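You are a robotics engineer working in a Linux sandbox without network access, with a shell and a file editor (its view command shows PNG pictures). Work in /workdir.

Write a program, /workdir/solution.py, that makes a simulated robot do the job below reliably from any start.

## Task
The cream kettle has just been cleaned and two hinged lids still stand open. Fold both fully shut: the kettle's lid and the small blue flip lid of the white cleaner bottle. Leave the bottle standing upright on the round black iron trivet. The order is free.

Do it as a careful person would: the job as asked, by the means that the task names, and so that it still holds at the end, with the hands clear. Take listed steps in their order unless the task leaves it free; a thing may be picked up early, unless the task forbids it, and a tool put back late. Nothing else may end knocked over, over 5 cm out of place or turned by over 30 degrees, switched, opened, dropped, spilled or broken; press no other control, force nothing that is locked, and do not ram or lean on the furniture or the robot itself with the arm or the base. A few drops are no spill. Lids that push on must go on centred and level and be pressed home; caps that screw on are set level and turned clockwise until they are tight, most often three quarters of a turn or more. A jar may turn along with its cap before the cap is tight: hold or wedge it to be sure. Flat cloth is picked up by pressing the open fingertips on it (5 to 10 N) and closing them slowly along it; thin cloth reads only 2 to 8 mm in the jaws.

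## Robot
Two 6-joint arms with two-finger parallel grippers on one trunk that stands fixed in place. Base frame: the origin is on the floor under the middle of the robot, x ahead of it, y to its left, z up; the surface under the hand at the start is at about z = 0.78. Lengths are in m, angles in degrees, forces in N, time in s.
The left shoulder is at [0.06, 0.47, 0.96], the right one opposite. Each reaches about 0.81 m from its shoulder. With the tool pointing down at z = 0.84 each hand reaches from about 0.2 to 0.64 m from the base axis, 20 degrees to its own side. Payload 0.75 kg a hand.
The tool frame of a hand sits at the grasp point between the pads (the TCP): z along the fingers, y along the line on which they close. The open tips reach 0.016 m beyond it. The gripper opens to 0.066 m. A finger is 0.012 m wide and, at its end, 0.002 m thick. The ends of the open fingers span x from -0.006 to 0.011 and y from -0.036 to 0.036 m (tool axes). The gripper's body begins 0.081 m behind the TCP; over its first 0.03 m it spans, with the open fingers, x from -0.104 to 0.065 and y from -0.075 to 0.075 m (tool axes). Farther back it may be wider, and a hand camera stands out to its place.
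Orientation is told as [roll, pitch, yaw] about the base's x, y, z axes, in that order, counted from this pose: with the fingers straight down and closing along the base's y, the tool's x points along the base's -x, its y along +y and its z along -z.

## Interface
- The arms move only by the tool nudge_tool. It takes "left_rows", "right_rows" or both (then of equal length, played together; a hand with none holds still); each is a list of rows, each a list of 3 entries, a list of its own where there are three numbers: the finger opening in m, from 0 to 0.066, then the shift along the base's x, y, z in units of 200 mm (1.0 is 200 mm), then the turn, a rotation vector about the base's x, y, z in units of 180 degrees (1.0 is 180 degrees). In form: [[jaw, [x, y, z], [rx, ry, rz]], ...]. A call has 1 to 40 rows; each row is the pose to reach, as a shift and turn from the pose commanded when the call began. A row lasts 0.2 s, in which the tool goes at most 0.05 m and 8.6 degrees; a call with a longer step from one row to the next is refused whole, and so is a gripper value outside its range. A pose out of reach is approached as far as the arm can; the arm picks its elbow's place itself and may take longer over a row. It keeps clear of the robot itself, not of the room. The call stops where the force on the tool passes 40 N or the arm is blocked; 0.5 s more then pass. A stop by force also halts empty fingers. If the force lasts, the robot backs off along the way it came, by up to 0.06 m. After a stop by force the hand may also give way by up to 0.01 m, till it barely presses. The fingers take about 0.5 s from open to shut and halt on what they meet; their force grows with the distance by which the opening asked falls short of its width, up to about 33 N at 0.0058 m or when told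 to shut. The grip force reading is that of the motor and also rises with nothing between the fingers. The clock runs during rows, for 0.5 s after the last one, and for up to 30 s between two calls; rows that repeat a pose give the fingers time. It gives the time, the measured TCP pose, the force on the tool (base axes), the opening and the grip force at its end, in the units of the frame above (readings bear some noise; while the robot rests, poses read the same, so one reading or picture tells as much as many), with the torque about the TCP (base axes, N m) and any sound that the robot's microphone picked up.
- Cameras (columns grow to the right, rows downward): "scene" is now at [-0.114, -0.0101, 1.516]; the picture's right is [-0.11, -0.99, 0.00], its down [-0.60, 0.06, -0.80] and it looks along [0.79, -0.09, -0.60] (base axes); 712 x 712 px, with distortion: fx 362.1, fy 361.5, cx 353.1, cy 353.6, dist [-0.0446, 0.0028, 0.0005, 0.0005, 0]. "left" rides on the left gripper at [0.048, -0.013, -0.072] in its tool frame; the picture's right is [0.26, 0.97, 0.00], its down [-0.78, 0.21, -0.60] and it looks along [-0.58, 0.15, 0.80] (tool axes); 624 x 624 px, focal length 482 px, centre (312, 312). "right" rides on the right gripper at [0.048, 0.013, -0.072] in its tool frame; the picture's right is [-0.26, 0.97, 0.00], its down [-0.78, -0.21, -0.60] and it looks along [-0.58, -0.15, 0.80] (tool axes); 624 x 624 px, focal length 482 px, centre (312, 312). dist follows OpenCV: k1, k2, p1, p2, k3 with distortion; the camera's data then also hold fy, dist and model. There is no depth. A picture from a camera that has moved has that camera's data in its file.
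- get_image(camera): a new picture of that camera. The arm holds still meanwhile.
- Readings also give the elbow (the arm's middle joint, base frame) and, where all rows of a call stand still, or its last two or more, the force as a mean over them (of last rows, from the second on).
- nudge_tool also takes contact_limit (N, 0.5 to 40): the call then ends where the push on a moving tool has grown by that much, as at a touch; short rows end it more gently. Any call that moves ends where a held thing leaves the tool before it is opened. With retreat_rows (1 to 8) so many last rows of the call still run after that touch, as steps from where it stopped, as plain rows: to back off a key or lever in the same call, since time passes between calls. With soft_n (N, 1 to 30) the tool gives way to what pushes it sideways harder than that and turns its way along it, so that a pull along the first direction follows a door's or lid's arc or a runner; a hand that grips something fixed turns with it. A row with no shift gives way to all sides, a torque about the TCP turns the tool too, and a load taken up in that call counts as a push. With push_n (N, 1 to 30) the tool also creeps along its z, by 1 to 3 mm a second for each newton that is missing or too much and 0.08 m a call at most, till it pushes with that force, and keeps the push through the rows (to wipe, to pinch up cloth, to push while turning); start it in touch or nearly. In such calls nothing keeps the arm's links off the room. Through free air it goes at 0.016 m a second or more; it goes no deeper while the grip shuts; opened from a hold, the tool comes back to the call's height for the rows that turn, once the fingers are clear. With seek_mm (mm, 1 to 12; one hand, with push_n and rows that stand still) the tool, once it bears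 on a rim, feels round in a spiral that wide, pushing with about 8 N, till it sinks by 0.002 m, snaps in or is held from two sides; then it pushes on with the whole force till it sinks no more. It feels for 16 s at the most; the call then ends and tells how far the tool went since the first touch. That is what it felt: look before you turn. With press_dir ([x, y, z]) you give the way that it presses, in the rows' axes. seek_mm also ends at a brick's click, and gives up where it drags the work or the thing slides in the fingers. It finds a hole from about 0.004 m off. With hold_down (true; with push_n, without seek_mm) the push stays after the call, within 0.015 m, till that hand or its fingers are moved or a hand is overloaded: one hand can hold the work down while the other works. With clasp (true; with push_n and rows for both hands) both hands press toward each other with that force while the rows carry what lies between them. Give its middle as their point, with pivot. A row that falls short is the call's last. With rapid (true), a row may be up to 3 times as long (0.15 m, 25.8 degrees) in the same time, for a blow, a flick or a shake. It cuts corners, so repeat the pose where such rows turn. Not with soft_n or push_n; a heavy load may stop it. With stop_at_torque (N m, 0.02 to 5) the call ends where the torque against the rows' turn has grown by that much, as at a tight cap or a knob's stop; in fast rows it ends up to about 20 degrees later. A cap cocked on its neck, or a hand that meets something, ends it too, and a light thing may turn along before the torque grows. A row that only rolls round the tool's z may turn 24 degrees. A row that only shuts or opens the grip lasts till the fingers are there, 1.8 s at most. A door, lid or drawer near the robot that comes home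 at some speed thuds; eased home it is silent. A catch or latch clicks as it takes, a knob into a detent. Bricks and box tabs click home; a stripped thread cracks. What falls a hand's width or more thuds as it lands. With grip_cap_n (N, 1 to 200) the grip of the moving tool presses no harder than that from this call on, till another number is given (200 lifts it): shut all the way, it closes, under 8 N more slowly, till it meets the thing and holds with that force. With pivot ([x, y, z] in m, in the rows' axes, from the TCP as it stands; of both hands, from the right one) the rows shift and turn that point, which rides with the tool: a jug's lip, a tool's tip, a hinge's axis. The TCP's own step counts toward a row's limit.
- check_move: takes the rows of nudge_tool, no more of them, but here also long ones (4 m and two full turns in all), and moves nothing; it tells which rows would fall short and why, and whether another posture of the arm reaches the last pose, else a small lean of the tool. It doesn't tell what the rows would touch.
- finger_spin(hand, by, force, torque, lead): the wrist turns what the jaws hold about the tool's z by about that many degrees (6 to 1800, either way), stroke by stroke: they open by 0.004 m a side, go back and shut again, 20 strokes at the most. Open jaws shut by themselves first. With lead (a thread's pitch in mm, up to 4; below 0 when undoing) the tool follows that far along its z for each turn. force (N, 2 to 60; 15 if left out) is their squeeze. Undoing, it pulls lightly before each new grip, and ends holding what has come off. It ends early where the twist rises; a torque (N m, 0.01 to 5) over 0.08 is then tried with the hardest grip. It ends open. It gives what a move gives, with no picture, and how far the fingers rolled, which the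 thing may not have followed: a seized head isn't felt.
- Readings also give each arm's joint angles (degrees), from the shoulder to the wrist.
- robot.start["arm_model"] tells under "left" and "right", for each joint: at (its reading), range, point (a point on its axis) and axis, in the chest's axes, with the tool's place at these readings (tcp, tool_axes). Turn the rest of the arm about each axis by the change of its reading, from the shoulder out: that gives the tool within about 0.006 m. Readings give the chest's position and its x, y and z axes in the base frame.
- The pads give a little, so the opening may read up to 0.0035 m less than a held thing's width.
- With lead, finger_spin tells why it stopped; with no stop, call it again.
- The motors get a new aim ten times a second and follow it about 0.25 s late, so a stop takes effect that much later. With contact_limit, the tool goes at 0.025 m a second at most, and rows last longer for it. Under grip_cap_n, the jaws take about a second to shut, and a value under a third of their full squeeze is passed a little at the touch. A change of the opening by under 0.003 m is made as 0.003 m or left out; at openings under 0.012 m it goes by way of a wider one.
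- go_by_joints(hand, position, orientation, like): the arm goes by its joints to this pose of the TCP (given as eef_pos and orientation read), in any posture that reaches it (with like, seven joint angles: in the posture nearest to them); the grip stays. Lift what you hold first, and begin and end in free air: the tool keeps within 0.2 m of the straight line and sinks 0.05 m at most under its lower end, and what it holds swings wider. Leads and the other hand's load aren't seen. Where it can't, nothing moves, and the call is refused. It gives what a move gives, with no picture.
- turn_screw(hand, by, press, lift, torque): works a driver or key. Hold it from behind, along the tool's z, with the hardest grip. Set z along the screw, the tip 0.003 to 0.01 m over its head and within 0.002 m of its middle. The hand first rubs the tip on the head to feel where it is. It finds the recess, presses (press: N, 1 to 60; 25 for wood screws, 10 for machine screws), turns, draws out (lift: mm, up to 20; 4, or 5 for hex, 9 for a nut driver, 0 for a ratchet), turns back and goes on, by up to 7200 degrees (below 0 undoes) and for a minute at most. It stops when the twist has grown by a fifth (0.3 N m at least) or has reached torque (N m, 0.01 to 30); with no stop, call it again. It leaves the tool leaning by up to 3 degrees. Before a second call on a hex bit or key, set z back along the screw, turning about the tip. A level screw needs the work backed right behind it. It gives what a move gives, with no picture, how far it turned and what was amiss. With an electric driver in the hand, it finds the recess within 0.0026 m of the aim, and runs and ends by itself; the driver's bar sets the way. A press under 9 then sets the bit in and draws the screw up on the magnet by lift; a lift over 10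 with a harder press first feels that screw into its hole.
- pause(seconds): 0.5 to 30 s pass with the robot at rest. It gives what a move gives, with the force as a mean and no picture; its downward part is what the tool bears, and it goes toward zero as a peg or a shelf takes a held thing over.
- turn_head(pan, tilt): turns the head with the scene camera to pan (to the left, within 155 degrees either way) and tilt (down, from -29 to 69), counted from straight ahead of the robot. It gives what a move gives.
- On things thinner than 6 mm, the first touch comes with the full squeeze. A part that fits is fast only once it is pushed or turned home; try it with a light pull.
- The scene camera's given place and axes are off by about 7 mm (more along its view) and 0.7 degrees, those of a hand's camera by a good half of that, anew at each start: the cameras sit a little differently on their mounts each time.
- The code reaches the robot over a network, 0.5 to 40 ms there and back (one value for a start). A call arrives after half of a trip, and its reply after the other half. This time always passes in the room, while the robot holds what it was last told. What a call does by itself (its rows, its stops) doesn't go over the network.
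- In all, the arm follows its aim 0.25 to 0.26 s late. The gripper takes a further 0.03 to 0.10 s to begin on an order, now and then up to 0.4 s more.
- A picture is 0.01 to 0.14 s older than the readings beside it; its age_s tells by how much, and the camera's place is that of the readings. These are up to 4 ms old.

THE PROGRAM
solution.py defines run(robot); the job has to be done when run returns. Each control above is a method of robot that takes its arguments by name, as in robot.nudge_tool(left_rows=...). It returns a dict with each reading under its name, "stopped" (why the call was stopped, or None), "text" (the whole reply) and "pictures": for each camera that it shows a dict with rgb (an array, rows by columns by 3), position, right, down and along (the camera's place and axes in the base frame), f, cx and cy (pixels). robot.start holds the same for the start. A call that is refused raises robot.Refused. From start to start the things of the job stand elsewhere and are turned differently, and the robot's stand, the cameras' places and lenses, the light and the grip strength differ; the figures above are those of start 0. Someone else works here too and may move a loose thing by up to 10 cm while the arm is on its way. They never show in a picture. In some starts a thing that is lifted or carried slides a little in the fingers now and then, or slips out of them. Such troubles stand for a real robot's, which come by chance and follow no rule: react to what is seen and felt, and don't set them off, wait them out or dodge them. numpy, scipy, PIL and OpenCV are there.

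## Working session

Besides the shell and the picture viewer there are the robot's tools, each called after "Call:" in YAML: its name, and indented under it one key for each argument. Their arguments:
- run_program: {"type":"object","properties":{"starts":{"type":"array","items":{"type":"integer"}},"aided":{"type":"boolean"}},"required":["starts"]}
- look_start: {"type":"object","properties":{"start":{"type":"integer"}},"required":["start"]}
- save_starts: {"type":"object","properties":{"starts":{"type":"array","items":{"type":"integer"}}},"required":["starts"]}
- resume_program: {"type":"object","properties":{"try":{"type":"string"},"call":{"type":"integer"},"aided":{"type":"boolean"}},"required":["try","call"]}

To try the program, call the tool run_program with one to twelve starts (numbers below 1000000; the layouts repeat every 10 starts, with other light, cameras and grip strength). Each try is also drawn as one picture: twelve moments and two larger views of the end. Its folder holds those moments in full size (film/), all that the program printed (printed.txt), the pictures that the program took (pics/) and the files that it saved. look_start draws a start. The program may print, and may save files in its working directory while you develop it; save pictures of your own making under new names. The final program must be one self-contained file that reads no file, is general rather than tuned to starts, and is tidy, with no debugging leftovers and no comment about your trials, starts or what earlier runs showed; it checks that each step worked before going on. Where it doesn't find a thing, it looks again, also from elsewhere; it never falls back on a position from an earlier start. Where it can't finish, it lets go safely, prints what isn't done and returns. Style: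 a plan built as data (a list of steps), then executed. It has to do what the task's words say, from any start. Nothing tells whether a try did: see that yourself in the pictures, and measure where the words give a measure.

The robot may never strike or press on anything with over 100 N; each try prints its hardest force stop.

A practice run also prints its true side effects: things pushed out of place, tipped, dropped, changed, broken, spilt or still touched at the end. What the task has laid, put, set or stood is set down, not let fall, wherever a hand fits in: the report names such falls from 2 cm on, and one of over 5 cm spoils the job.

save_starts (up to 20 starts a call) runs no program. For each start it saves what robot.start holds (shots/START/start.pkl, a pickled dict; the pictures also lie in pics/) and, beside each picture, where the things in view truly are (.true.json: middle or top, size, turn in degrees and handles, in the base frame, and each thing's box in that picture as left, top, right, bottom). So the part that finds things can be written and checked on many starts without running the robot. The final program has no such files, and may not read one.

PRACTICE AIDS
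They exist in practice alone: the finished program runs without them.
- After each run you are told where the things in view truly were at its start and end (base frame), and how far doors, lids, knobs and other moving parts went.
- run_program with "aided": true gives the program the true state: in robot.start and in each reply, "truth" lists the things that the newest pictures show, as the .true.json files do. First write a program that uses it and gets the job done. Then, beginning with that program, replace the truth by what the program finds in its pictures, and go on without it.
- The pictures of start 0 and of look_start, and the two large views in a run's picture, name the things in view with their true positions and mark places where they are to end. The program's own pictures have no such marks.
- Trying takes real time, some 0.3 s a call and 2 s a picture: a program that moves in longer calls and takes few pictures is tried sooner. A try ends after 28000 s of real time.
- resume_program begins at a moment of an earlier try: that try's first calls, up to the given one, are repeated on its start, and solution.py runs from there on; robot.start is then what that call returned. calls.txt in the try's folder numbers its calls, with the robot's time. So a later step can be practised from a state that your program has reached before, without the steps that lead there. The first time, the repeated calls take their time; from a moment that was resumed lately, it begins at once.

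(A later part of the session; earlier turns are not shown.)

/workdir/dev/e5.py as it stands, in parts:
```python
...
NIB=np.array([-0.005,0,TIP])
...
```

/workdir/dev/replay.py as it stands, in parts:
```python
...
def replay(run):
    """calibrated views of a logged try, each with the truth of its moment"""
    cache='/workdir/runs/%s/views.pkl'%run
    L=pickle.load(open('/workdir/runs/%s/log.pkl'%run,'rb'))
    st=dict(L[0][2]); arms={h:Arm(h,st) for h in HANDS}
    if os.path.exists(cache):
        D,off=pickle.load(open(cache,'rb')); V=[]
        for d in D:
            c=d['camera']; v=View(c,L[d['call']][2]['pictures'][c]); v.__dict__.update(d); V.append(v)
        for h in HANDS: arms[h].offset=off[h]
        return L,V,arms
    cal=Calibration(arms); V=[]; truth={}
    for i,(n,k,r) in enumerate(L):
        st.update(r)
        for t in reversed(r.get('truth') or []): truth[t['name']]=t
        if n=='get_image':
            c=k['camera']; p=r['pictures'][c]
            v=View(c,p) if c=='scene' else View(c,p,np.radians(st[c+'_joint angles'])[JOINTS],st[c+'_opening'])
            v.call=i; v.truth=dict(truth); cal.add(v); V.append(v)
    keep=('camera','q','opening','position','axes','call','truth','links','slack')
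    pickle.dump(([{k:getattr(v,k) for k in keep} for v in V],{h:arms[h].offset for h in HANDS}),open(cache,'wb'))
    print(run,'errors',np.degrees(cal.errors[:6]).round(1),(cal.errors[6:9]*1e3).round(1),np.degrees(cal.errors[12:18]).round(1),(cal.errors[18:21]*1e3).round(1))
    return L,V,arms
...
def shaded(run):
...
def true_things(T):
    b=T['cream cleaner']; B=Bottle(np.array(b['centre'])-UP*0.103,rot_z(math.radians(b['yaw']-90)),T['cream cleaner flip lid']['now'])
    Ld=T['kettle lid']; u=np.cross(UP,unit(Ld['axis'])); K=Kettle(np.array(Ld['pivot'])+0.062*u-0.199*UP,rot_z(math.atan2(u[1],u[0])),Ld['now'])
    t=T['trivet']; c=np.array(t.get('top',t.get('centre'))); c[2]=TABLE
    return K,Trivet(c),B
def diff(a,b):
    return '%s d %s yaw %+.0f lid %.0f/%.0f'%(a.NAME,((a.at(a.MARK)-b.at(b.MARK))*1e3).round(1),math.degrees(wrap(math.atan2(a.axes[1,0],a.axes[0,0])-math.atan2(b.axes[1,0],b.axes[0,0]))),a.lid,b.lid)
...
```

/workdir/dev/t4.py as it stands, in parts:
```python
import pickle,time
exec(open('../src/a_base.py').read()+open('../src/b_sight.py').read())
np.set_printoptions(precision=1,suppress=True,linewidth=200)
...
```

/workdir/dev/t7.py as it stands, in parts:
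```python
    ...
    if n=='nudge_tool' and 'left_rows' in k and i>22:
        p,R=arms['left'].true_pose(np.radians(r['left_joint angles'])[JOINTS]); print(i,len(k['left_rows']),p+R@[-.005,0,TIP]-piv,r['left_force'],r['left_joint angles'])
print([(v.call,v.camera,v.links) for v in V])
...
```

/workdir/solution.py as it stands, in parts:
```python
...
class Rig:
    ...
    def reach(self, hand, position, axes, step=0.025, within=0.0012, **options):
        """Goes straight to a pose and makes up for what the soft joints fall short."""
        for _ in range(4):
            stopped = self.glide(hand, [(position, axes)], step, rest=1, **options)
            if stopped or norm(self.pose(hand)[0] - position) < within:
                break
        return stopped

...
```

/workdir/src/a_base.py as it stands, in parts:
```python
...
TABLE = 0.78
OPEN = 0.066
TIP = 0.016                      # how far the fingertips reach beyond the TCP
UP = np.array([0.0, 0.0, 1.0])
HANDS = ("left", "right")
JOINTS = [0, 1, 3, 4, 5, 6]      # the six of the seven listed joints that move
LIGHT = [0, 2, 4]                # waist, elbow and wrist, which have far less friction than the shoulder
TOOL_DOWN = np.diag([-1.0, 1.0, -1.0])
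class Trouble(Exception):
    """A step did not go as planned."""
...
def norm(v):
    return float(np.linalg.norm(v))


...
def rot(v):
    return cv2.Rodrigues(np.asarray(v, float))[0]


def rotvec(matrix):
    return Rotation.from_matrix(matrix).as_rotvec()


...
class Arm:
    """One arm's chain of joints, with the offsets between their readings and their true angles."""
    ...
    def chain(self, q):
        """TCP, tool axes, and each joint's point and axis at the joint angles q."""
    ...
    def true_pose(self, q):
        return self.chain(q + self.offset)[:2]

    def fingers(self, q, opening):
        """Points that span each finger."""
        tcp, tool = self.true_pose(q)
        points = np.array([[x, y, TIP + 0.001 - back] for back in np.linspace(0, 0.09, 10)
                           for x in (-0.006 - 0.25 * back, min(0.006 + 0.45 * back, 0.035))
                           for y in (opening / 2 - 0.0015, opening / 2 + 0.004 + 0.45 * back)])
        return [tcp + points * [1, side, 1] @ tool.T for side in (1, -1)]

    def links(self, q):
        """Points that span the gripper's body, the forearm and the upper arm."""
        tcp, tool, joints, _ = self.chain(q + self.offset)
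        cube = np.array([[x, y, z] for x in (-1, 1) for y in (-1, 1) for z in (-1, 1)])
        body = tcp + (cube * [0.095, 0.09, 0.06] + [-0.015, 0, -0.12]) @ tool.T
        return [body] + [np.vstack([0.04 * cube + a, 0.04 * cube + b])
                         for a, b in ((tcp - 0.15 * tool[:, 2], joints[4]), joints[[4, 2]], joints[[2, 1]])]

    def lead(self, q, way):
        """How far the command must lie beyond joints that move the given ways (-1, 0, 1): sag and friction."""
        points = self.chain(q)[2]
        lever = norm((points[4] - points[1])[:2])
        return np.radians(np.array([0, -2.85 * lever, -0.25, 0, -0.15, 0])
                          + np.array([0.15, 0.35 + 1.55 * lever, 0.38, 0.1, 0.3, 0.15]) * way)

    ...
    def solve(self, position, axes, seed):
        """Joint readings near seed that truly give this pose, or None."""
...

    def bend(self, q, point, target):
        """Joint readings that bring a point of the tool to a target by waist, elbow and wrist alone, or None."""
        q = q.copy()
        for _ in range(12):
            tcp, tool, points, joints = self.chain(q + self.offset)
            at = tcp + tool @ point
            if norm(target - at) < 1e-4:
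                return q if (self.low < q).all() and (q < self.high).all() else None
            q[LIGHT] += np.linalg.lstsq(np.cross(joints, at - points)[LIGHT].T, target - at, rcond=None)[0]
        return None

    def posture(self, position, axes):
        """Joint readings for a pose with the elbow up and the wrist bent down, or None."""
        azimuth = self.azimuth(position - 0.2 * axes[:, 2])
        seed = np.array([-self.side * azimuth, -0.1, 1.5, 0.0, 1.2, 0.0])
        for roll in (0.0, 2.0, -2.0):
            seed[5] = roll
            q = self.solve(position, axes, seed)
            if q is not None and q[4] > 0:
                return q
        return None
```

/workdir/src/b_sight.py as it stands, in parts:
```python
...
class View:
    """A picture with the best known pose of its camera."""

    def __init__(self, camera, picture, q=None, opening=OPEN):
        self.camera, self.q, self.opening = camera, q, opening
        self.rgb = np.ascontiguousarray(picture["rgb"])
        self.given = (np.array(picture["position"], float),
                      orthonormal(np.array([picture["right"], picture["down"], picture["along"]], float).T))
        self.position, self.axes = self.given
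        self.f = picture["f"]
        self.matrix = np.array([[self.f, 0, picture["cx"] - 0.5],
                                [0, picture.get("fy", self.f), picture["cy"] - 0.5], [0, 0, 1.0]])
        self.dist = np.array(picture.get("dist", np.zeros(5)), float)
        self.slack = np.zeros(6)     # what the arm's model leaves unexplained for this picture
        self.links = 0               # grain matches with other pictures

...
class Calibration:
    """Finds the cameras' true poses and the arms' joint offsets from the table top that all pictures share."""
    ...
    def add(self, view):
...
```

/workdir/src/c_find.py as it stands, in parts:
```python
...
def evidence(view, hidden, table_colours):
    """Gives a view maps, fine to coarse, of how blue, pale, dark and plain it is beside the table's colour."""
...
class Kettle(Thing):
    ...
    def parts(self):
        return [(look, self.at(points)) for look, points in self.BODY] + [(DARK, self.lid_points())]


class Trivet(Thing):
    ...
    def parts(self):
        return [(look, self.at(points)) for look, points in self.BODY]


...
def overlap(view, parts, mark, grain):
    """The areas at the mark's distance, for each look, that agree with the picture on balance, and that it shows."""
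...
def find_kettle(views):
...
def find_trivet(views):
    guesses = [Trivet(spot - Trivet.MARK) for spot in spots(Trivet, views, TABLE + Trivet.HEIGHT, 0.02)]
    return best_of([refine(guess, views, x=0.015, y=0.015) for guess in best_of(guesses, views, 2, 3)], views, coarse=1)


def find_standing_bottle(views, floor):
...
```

View /workdir/m0.png

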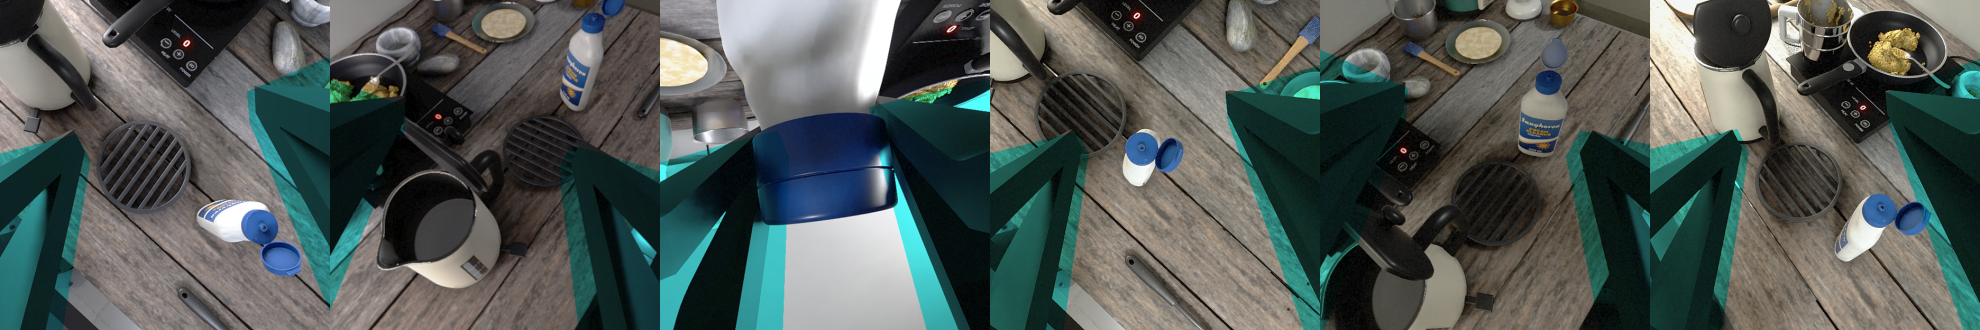

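```bash
cd /workdir; python - <<'E'
p='src/a_base.py'; s=open(p).read()
a=s.index('    def bend('); b=s.index('    def posture(')
s=s[:a]+'''    def bend(self, q, point, target, steps=20):
        """Joint readings that bring a point of the tool toward a target by waist, elbow and wrist alone."""
        q = q.copy()
        for _ in range(steps):
            tcp, tool, points, joints = self.chain(q + self.offset)
            at = tcp + tool @ point
            jac = np.cross(joints, at - points)[LIGHT].T
            q[LIGHT] += np.linalg.solve(jac.T @ jac + 0.002 * np.eye(3), jac.T @ (target - at))
            if norm(target - at) < 1e-4:
                break
        return np.clip(q, self.low + 0.02, self.high - 0.02)

    def trace(self, q, poses, step):
        """Postures from q on along straight lines through poses, or None where that is out of reach."""
        at, facing = self.true_pose(q)
        postures = []
        for position, axes in poses:
            turn = rotvec(axes @ facing.T)
            count = max(1, math.ceil(max(norm(position - at) / step, norm(turn) / math.radians(5))))
            for share in np.arange(1, count + 1) / count:
                q = self.solve(at + (position - at) * share, rot(turn * share) @ facing, q)
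                if q is None:
                    return None
                postures.append(q)
            at, facing = position, axes
        return postures

    def stroke(self, q, targets, step):
        """Postures from q on that take the shut fingertips through targets with the shoulder at rest, or None."""
        postures = []
        for target in targets:
            at = self.nib(q)
            for point in np.linspace(at, target, math.ceil(norm(target - at) / step + 1e-6) + 1)[1:]:
                q = self.bend(q, NIB, point)
                postures.append(q)
            if norm(self.nib(q) - target) > 0.001:
                return None
        return postures

    def nib(self, q):
        tcp, tool = self.true_pose(q)
        return tcp + tool @ NIB

    def at_ease(self, q, wrist=12):
        """Whether a posture keeps away from a straight elbow, a straight wrist and the end of the roll."""
        return q[2] > math.radians(25) and q[4] > math.radians(wrist) and abs(q[5]) < math.radians(168)

'''+s[b:]
s=s.replace("UP = np","NIB = np.array([-0.005, 0, TIP])   # the edge of the shut fingertips that pushes lids, in tool axes\nUP = np",1)
open(p,'w').write(s)
E
cat > src/d_rig.py <<'E'


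# --------------------------------------------------------------------------
# The robot, moved in true coordinates
# --------------------------------------------------------------------------

# Balls (x, y, z in tool axes, radius) that enclose the open gripper with its cameras.
HAND_BALLS = np.array([[0, 0.033, 0.005, 0.013], [0, -0.033, 0.005, 0.013], [0, 0, 0.005, 0.013],
                       [0.01, 0.04, -0.04, 0.03], [0.01, -0.04, -0.04, 0.03],
                       [0.02, 0.06, -0.1, 0.045], [0.02, -0.06, -0.1, 0.045], [0.03, 0, -0.09, 0.045],
                       [-0.085, 0, -0.115, 0.045], [0, 0, -0.16, 0.05]])
NOTICED = np.radians([0.04, 0.2, 0.08, 0.08, 0.08, 0.08])    # smaller moves of a joint are not worth its friction


class Rig:
    def __init__(self, robot):
        self.robot = robot
        self.state = dict(robot.start)
        self.arms = {hand: Arm(hand, robot.start) for hand in HANDS}
        self.calibration = Calibration(self.arms)
        self.table_colours = {camera: [] for camera in CAMERAS}
        self.jaw = {hand: OPEN for hand in HANDS}
        self.way = {hand: np.zeros(6) for hand in HANDS}     # how each joint moved last
        self.clicks = 0

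    def note(self, reply):
        self.state.update(reply)
        self.clicks += "click" in str(reply.get("heard"))
        return reply

    def joints(self, hand):
        return np.radians(self.state[hand + "_joint angles"])[JOINTS]

    def pose(self, hand):
        return self.arms[hand].true_pose(self.joints(hand))

    def opening(self, hand):
        return self.state[hand + "_opening"]

    def look(self, camera):
        picture = self.robot.get_image(camera=camera)["pictures"][camera]
        view = View(camera, picture, self.joints(camera) if camera in HANDS else None)
        self.calibration.add(view)
        hidden = []
        for hand, arm in self.arms.items():
            hidden += arm.fingers(self.joints(hand), self.opening(hand))
            if hand != camera:
                hidden += arm.links(self.joints(hand))
        evidence(view, hidden, self.table_colours[camera])
        return view

    def play(self, hand, postures, jaw=None, rest=1):
        """Takes a hand through joint postures that lie one row apart, leading each joint by its friction."""
        if not postures:
            raise Trouble("the %s hand cannot reach along its path" % hand)
        arm, q = self.arms[hand], self.joints(hand)
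        if jaw is not None:
            self.jaw[hand] = jaw
        poses = [arm.chain(q + arm.lead(q, self.way[hand]))[:2]]
        way = np.where(np.abs(np.array(postures) - q).max(0) > NOTICED, self.way[hand], 0)
        for posture in postures:
            moved = np.abs(posture - q) > NOTICED
            way, q = np.where(moved, np.sign(posture - q), way), np.where(moved, posture, q)
            (at, facing), (position, axes) = poses[-1], arm.chain(posture + arm.lead(posture, way))[:2]
            turn = rotvec(axes @ facing.T)
            count = max(1, math.ceil(max(norm(position - at) / 0.047, norm(turn) / math.radians(8.3))))
            poses += [(at + (position - at) * k / count, rot(turn * k / count) @ facing) for k in range(1, count + 1)]
        poses += poses[-1:] * rest
        self.way[hand] = way
        for first in range(0, len(poses) - 1, 40):
            at, facing = poses[first]
            self.send(hand, [(position - at, rotvec(axes @ facing.T)) for position, axes in poses[first + 1:first + 41]])

    def send(self, hand, moves, **options):
        rows = [[self.jaw[hand], (shift / 0.2).tolist(), (turn / math.pi).tolist()] for shift, turn in moves]
        try:
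            stopped = self.note(self.robot.nudge_tool(**{hand + "_rows": rows}, **options))["stopped"]
        except self.robot.Refused as refusal:
            stopped = refusal
        if stopped:
            self.way[hand] = np.zeros(6)
            raise Trouble("the %s hand was stopped: %s" % (hand, stopped))

    def glide(self, hand, poses, step):
        self.play(hand, self.arms[hand].trace(self.joints(hand), poses, step))

    def stroke(self, hand, targets, step):
        self.play(hand, self.arms[hand].stroke(self.joints(hand), targets, step))

    def settle(self, hand, target, point=np.zeros(3), within=0.002):
        """Makes up for what the soft joints have left between a point of the tool and its target."""
        for _ in range(3):
            tcp, tool = self.pose(hand)
            if norm(tcp + tool @ point - target) > within:
                self.play(hand, [self.arms[hand].bend(self.joints(hand), point, target, 2)])

    def grip(self, hand, jaw, **options):
        """Moves the fingers and waits until they have come to rest."""
        self.jaw[hand] = jaw
        for _ in range(5):
            before = self.opening(hand)
            self.send(hand, [(np.zeros(3), np.zeros(3))] * 4, **options)
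            if abs(self.opening(hand) - before) < 0.0005 or abs(self.opening(hand) - jaw) < 0.002:
                return

    def room(self, hand, q, posts):
        """Least gap between the hand with its forearm and upright cylinders (x, y, radius, top)."""
        arm = self.arms[hand]
        tcp, tool, points, _ = arm.chain(q + arm.offset)
        forearm = np.linspace(points[4], points[2], 5)
        centres = np.vstack([tcp + HAND_BALLS[:, :3] @ tool.T, forearm])
        return gap(centres, np.r_[HAND_BALLS[:, 3], [0.05] * len(forearm)], posts)

    def swing(self, hand, goal):
        arm, q = self.arms[hand], self.joints(hand)
        fine = [arm.chain(posture)[:2] for posture in np.linspace(q, goal, 21)]
        count = 20 * max(max(norm(b[0] - a[0]) / 0.035, norm(rotvec(b[1] @ a[1].T)) / math.radians(7.5))
                         for a, b in zip(fine, fine[1:]))
        self.play(hand, list(np.linspace(q, goal, math.ceil(count) + 2)[1:]), jaw=OPEN, rest=2)

    def travel(self, hand, goal, posts):
        """Swings an empty hand to a posture, with the shoulder raised as far as it takes to pass over the posts."""
        start = self.joints(hand)
        if np.abs(goal - start).max() < math.radians(2):
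            return
        needed = min(0.025, self.room(hand, start, posts), self.room(hand, goal, posts)) - 0.005
        for raised in np.radians([0, 8, 16, 24, 32, 45]):
            lift = np.array([0, -raised, 0, 0, 0, 0])
            stops = [start, start + lift, goal + lift, goal] if raised else [start, goal]
            if all(self.room(hand, q, posts) > needed for a, b in zip(stops, stops[1:]) for q in np.linspace(a, b, 25)):
                for stop in stops[1:]:
                    self.swing(hand, stop)
                return
        raise Trouble("the %s hand finds no clear way" % hand)

    def withdraw(self, hand, distance):
        """Backs a hand off along its fingers."""
        arm, q = self.arms[hand], self.joints(hand)
        tcp, tool = self.pose(hand)
        back = -distance * tool[:, 2]
        self.play(hand, arm.trace(q, [(tcp + back, tool)], 0.012) or arm.stroke(q, [arm.nib(q) + back], 0.012))


def gap(centres, radii, posts):
    """Least gap between balls and upright cylinders (x, y, radius, top)."""
    posts = np.array(posts)
    aside = np.linalg.norm(centres[:, None, :2] - posts[:, :2], axis=2) - posts[:, 2]
    above = centres[:, 2:] - posts[:, 3]
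    return (np.hypot(np.maximum(aside, 0), np.maximum(above, 0)) - np.reshape(radii, (-1, 1))).min()
E
python - <<'E'
p='/workdir/src/a_base.py'; s=open(p).read()
s=s.replace('HANDS = ("left", "right")\n','HANDS = ("left", "right")\nCAMERAS = ("scene",) + HANDS\n')
open(p,'w').write(s)
p='/workdir/src/b_sight.py'; s=open(p).read()
s=s.replace('''    def __init__(self, camera, picture, q=None, opening=OPEN):
        self.camera, self.q, self.opening = camera, q, opening''','''    def __init__(self, camera, picture, q=None):
        self.camera, self.q = camera, q''')
open(p,'w').write(s)
p='/workdir/dev/replay.py'; s=open(p).read()
s=s.replace("[JOINTS],st[c+'_opening'])","[JOINTS])").replace("'q','opening',","'q',")
open(p,'w').write(s)
E
cd dev; cat > t18.py <<'E'
exec(open('replay.py').read())
import time
for run in sys.argv[1:]:
    L,V,arms=shaded(run); S=V[:10]; K,T,B=true_things(S[-1].truth); out=[]
    ref=[find_kettle(S)[0],find_trivet(S)[0],find_standing_bottle(S,TABLE)[0]]
    def ag(t,S):
        a=np.array([overlap(v,t.parts(),t.at(t.MARK),t.GRAIN) for v in S]).sum(0); return '%.2f(%.0f)'%(a[0].sum()/max(a[1].sum(),1e-9),a[0].sum()*1e4)
    for sub in ([9],[9,1,5],[9,2],[9,7]):
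        W=[V[i] for i in sub]; o=[]
        for f,t in zip((find_kettle,find_trivet,lambda v:find_standing_bottle(v,TABLE)),ref):
            r=f(W); o.append(diff(r[0],t)+' '+ag(r[0],W) if r else 'none')
        print(run,sub,' | '.join(o))
E
python t18.py 006_start2 006_start5 006_start4 006_start6 006_start7 006_start8
```

```text
006_start2 [9] kettle d [108.6 428.2   0. ] yaw +113 lid 0/82 0.52(236) | trivet d [-2.3 -0.2  0. ] yaw +0 lid 0/0 0.49(193) | bottle d [ 197.9 -102.5    0. ] yaw -131 lid 111/117 0.52(25)
006_start2 [9, 1, 5] kettle d [0.7 1.2 0. ] yaw -0 lid 82/82 0.52(345) | trivet d [-2.3 -4.2  0. ] yaw +0 lid 0/0 0.47(387) | bottle d [-0.1  0.2  0. ] yaw -2 lid 119/117 0.61(39)
006_start2 [9, 2] kettle d [108.6 428.2   0. ] yaw +113 lid 0/82 0.52(236) | trivet d [ 1.3 -1.   0. ] yaw +0 lid 0/0 0.48(404) | bottle d [-0.4 -0.   0. ] yaw -0 lid 116/117 0.66(54)
006_start2 [9, 7] kettle d [-2.2 -0.4  0. ] yaw -3 lid 82/82 0.43(256) | trivet d [ 3.1 -2.   0. ] yaw +0 lid 0/0 0.44(320) | bottle d [ 0.6 -0.7  0. ] yaw -0 lid 117/117 0.66(61)
006_start5 [9] kettle d [-1.1 -2.4  0. ] yaw -5 lid 82/82 0.60(223) | trivet d [-3.3 -3.5  0. ] yaw +0 lid 0/0 0.48(185) | bottle d [ 216.  -179.3    0. ] yaw -144 lid 123/116 0.24(10)
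006_start5 [9, 1, 5] kettle d [-0.8 -1.1  0. ] yaw -3 lid 82/82 0.62(400) | trivet d [222.2  21.2   0. ] yaw +0 lid 0/0 0.32(328) | bottle d [-0.3 -0.6  0. ] yaw +0 lid 0/116 0.32(18)
006_start5 [9, 2] kettle d [-0.7 -0.7  0. ] yaw +1 lid 82/82 0.50(273) | trivet d [ 1. -5.  0.] yaw +0 lid 0/0 0.51(413) | bottle d [-0.4 -2.1  0. ] yaw -10 lid 0/116 0.33(16)
006_start5 [9, 7] kettle d [ 0.9 -0.6  0. ] yaw -2 lid 82/82 0.57(344) | trivet d [-2.2  2.   0. ] yaw +0 lid 0/0 0.51(437) | bottle d [-0. -1.  0.] yaw -174 lid 125/116 0.31(19)
006_start4 [9] kettle d [  3.7 -84.5   0. ] yaw -59 lid 82/82 0.34(110) | trivet d [-32.7  72.1   0. ] yaw +0 lid 0/0 0.43(163) | bottle d [ 356.8 -157.9    0. ] yaw +49 lid 90/118 0.53(22)
006_start4 [9, 1, 5] kettle d [ 0.7 -0.9  0. ] yaw -7 lid 82/82 0.50(340) | trivet d [-43.5  61.5   0. ] yaw +0 lid 0/0 0.41(340) | bottle d [1.  0.4 0. ] yaw +1 lid 111/118 0.61(47)
006_start4 [9, 2] kettle d [-100.7  189.3    0. ] yaw +140 lid 0/82 0.34(120) | trivet d [ -8.9 -10.7   0. ] yaw +0 lid 0/0 0.42(338) | bottle d [0.7 0.1 0. ] yaw +1 lid 115/118 0.58(41)
006_start4 [9, 7] kettle d [ 13.  -56.4   0. ] yaw -49 lid 82/82 0.33(192) | trivet d [-33.4  74.7   0. ] yaw +0 lid 0/0 0.43(357) | bottle d [-0.   0.5  0. ] yaw +3 lid 120/118 0.63(51)
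006_start6 errors [-1.3 -0.6  1.   3.5 -0.9 -1.3] [-0.6 -2.3  0.6] [-0.6 -0.3  0.1  2.  -0.1  2.9] [-2.  -4.2  4.1]
006_start6 [9] kettle d [104.4 424.2   0. ] yaw +102 lid 82/82 0.55(322) | trivet d [-37.3  81.2   0. ] yaw +0 lid 0/0 0.45(176) | bottle d [ 333.9 -140.     0. ] yaw -116 lid 95/117 0.39(16)
006_start6 [9, 1, 5] kettle d [104.5 425.8   0. ] yaw +102 lid 82/82 0.52(322) | trivet d [216.5 173.4   0. ] yaw +0 lid 0/0 0.37(401) | bottle d [0.7 0.5 0. ] yaw +0 lid 119/117 0.48(31)
006_start6 [9, 2] kettle d [104.6 424.2   0. ] yaw +102 lid 82/82 0.55(322) | trivet d [222.8  83.2   0. ] yaw +0 lid 0/0 0.45(382) | bottle d [ 0.6 -0.4  0. ] yaw -1 lid 116/117 0.54(41)
006_start6 [9, 7] kettle d [104.6 424.2   0. ] yaw +102 lid 82/82 0.55(322) | trivet d [-36.1  87.4   0. ] yaw +0 lid 0/0 0.39(328) | bottle d [ 0.2 -1.2  0. ] yaw -7 lid 122/117 0.48(30)
006_start7 errors [-1.1 -0.4  0.4  1.1  1.6 -0.7] [ 0.4 -0.1  3.9] [ 1.3 -0.2 -0.2 -1.3 -1.3  1.2] [ 1.7 -1.6 -5.6]
006_start7 [9] kettle d [ 11.  561.8   0. ] yaw -104 lid 0/82 0.63(293) | trivet d [-38.7  93.1   0. ] yaw +0 lid 0/0 0.43(170) | bottle d [ 261.3 -117.9    0. ] yaw +12 lid 135/119 0.33(14)
006_start7 [9, 1, 5] kettle d [-87.7 130.1   0. ] yaw +144 lid 82/82 0.43(288) | trivet d [212.  185.2   0. ] yaw +0 lid 0/0 0.34(360) | bottle d [0.2 0.7 0. ] yaw -1 lid 120/119 0.37(22)
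006_start7 [9, 2] kettle d [ 11.6 562.3   0. ] yaw -105 lid 0/82 0.63(293) | trivet d [ 2.3 -3.7  0. ] yaw +0 lid 0/0 0.46(368) | bottle d [0.2 0.1 0. ] yaw -1 lid 117/119 0.52(35)
006_start7 [9, 7] kettle d [ 11.6 562.3   0. ] yaw -105 lid 0/82 0.63(293) | trivet d [-36.1 104.6   0. ] yaw +0 lid 0/0 0.40(335) | bottle d [0.1 0.2 0. ] yaw -2 lid 120/119 0.46(37)
006_start8 [9] kettle d [-1.8 -2.4  0. ] yaw -6 lid 82/82 0.59(225) | trivet d [-5.8 -0.6  0. ] yaw +0 lid 0/0 0.49(181) | bottle d [ 4.2 -1.4  0. ] yaw -0 lid 126/120 0.06(2)
006_start8 [9, 1, 5] kettle d [ 0.1 -0.3  0. ] yaw -1 lid 82/82 0.60(410) | trivet d [0.6 2.2 0. ] yaw +0 lid 0/0 0.52(501) | bottle d [0.5 0.1 0. ] yaw +0 lid 123/120 0.38(22)
006_start8 [9, 2] kettle d [-1. -1.  0.] yaw +1 lid 82/82 0.59(340) | trivet d [ 0.2 -4.1  0. ] yaw +0 lid 0/0 0.48(411) | bottle d [-1.2  0.1  0. ] yaw -1 lid 116/120 0.39(22)
006_start8 [9, 7] kettle d [-0.5 -0.4  0. ] yaw -0 lid 82/82 0.56(341) | trivet d [-1.6  3.8  0. ] yaw +0 lid 0/0 0.47(382) | bottle d [ 1.8 -1.8  0. ] yaw -2 lid 125/120 0.28(18)
```

```bash
cd /workdir; ls; ls src dev runs; cat src/a_base.py
```

```text
dev
m0.png
m1.png
m2.png
pics
runs
shots
solution.py
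src
start0
dev:
ba.py
ba2.pkl
dbg.py
e1.py
e2.py
e3.py
e4.py
e5.py
e6.py
lib0.py
reg.py
replay.py
t1.py
t10.py
t11.py
t12.py
t13.py
t14.py
t15.py
t16.py
t17.py
t18.py
t2.py
t3.py
t4.py
t5.py
t6.py
t7.py
t8.py
t9.py
util.py

runs:
002_start0
003_start3
004_start0
005_start0
005_start1
006_start2
006_start4
006_start5
006_start6
006_start7
006_start8
007_start4
007_start5
007_start8
008_start4
009_start4
009_start5
009_start8

src:
a_base.py
b_sight.py
c_find.py
d_rig.py
import math
from dataclasses import dataclass, field

import cv2
import numpy as np
from scipy.optimize import least_squares, minimize
from scipy.spatial.transform import Rotation

TABLE = 0.78
OPEN = 0.066
TIP = 0.016                      # how far the fingertips reach beyond the TCP
NIB = np.array([-0.005, 0, TIP])   # the edge of the shut fingertips that pushes lids, in tool axes
UP = np.array([0.0, 0.0, 1.0])
HANDS = ("left", "right")
CAMERAS = ("scene",) + HANDS
JOINTS = [0, 1, 3, 4, 5, 6]      # the six of the seven listed joints that move
LIGHT = [0, 2, 4]                # waist, elbow and wrist, which have far less friction than the shoulder
TOOL_DOWN = np.diag([-1.0, 1.0, -1.0])


class Trouble(Exception):
    """A step did not go as planned."""


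# --------------------------------------------------------------------------
# Geometry
# --------------------------------------------------------------------------

def norm(v):
    return float(np.linalg.norm(v))


def unit(v):
    return np.asarray(v, float) / norm(v)


def rot(v):
    return cv2.Rodrigues(np.asarray(v, float))[0]


def rotvec(matrix):
    return Rotation.from_matrix(matrix).as_rotvec()


def rot_z(angle):
    return rot([0.0, 0.0, angle])


def heading(angle):
    return np.array([math.cos(angle), math.sin(angle), 0.0])


def wrap(angle):
    return (angle + math.pi) % (2 * math.pi) - math.pi


def orthonormal(matrix):
    u, _, vt = np.linalg.svd(matrix)
    return u @ vt


def aim(azimuth, lean, roll):
    """Tool axes that lean from straight down toward an azimuth, rolled about the fingers."""
    return rot_z(azimuth) @ rot([0, -math.radians(lean), 0]) @ TOOL_DOWN @ rot_z(math.radians(roll))


def ring(radius, z, count=48):
    a = np.linspace(0, 2 * math.pi, count, endpoint=False)
    return np.c_[radius * np.cos(a), radius * np.sin(a), np.full(count, z)]


class Arm:
    """One arm's chain of joints, with the offsets between their readings and their true angles."""

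    def __init__(self, hand, start):
        model = start["arm_model"][hand]
        chest, axes = np.array(start["chest position"]), orthonormal(np.array(start["chest axes"]).T)
        self.hand = hand
        self.side = 1 if hand == "left" else -1
        self.at = np.radians(model["at"])[JOINTS]
        self.low, self.high = np.radians(model["range"])[JOINTS].T
        self.points = np.array(model["point"])[JOINTS] @ axes.T + chest
        self.axes = np.array([axes @ unit(model["axis"][j]) for j in JOINTS])
        self.tcp = axes @ np.array(model["tcp"]) + chest
        self.tool = axes @ orthonormal(np.array(model["tool_axes"]).T)
        self.shoulder = self.points[1]
        self.offset = np.zeros(6)

    def chain(self, q):
        """TCP, tool axes, and each joint's point and axis at the joint angles q."""
        turn, shift, points, axes = np.eye(3), np.zeros(3), [], []
        for point, axis, angle in zip(self.points, self.axes, q - self.at):
            points.append(turn @ point + shift)
            axes.append(turn @ axis)
            turn = turn @ rot(axis * angle)
            shift = points[-1] - turn @ point
        return turn @ self.tcp + shift, turn @ self.tool, np.array(points), np.array(axes)

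    def true_pose(self, q):
        return self.chain(q + self.offset)[:2]

    def fingers(self, q, opening):
        """Points that span each finger."""
        tcp, tool = self.true_pose(q)
        points = np.array([[x, y, TIP + 0.001 - back] for back in np.linspace(0, 0.09, 10)
                           for x in (-0.006 - 0.25 * back, min(0.006 + 0.45 * back, 0.035))
                           for y in (opening / 2 - 0.0015, opening / 2 + 0.004 + 0.45 * back)])
        return [tcp + points * [1, side, 1] @ tool.T for side in (1, -1)]

    def links(self, q):
        """Points that span the gripper's body, the forearm and the upper arm."""
        tcp, tool, joints, _ = self.chain(q + self.offset)
        cube = np.array([[x, y, z] for x in (-1, 1) for y in (-1, 1) for z in (-1, 1)])
        body = tcp + (cube * [0.095, 0.09, 0.06] + [-0.015, 0, -0.12]) @ tool.T
        return [body] + [np.vstack([0.04 * cube + a, 0.04 * cube + b])
                         for a, b in ((tcp - 0.15 * tool[:, 2], joints[4]), joints[[4, 2]], joints[[2, 1]])]

    def lead(self, q, way):
        """How far the command must lie beyond joints that move the given ways (-1, 0, 1): sag and friction."""
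        points = self.chain(q)[2]
        lever = norm((points[4] - points[1])[:2])
        return np.radians(np.array([0, -2.85 * lever, -0.25, 0, -0.15, 0])
                          + np.array([0.15, 0.35 + 1.55 * lever, 0.38, 0.1, 0.3, 0.15]) * way)

    def azimuth(self, point):
        return math.atan2(point[1] - self.shoulder[1], point[0] - self.shoulder[0])

    def solve(self, position, axes, seed):
        """Joint readings near seed that truly give this pose, or None."""
        q = seed.copy()
        for _ in range(40):
            tcp, tool, points, joints = self.chain(q + self.offset)
            error = np.r_[position - tcp, 0.2 * cv2.Rodrigues(axes @ tool.T)[0].ravel()]
            if norm(error) < 1e-4:
                return q
            jac = np.vstack([np.cross(joints, tcp - points).T, 0.2 * joints.T])
            step = np.linalg.solve(jac.T @ jac + 1e-5 * np.eye(6), jac.T @ error)
            q = np.clip(q + step * min(1.0, 0.5 / norm(step)), self.low + 0.02, self.high - 0.02)
        return None

    def bend(self, q, point, target, steps=20):
        """Joint readings that bring a point of the tool toward a target by waist, elbow and wrist alone."""
        q = q.copy()
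        for _ in range(steps):
            tcp, tool, points, joints = self.chain(q + self.offset)
            at = tcp + tool @ point
            jac = np.cross(joints, at - points)[LIGHT].T
            q[LIGHT] += np.linalg.solve(jac.T @ jac + 0.002 * np.eye(3), jac.T @ (target - at))
            if norm(target - at) < 1e-4:
                break
        return np.clip(q, self.low + 0.02, self.high - 0.02)

    def trace(self, q, poses, step):
        """Postures from q on along straight lines through poses, or None where that is out of reach."""
        at, facing = self.true_pose(q)
        postures = []
        for position, axes in poses:
            turn = rotvec(axes @ facing.T)
            count = max(1, math.ceil(max(norm(position - at) / step, norm(turn) / math.radians(5))))
            for share in np.arange(1, count + 1) / count:
                q = self.solve(at + (position - at) * share, rot(turn * share) @ facing, q)
                if q is None:
                    return None
                postures.append(q)
            at, facing = position, axes
        return postures

    def stroke(self, q, targets, step):
        """Postures from q on that take the shut fingertips through targets with the shoulder at rest, or None."""
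        postures = []
        for target in targets:
            at = self.nib(q)
            for point in np.linspace(at, target, math.ceil(norm(target - at) / step + 1e-6) + 1)[1:]:
                q = self.bend(q, NIB, point)
                postures.append(q)
            if norm(self.nib(q) - target) > 0.001:
                return None
        return postures

    def nib(self, q):
        tcp, tool = self.true_pose(q)
        return tcp + tool @ NIB

    def at_ease(self, q, wrist=12):
        """Whether a posture keeps away from a straight elbow, a straight wrist and the end of the roll."""
        return q[2] > math.radians(25) and q[4] > math.radians(wrist) and abs(q[5]) < math.radians(168)

    def posture(self, position, axes):
        """Joint readings for a pose with the elbow up and the wrist bent down, or None."""
        azimuth = self.azimuth(position - 0.2 * axes[:, 2])
        seed = np.array([-self.side * azimuth, -0.1, 1.5, 0.0, 1.2, 0.0])
        for roll in (0.0, 2.0, -2.0):
            seed[5] = roll
            q = self.solve(position, axes, seed)
            if q is not None and q[4] > 0:
                return q
        return None
```

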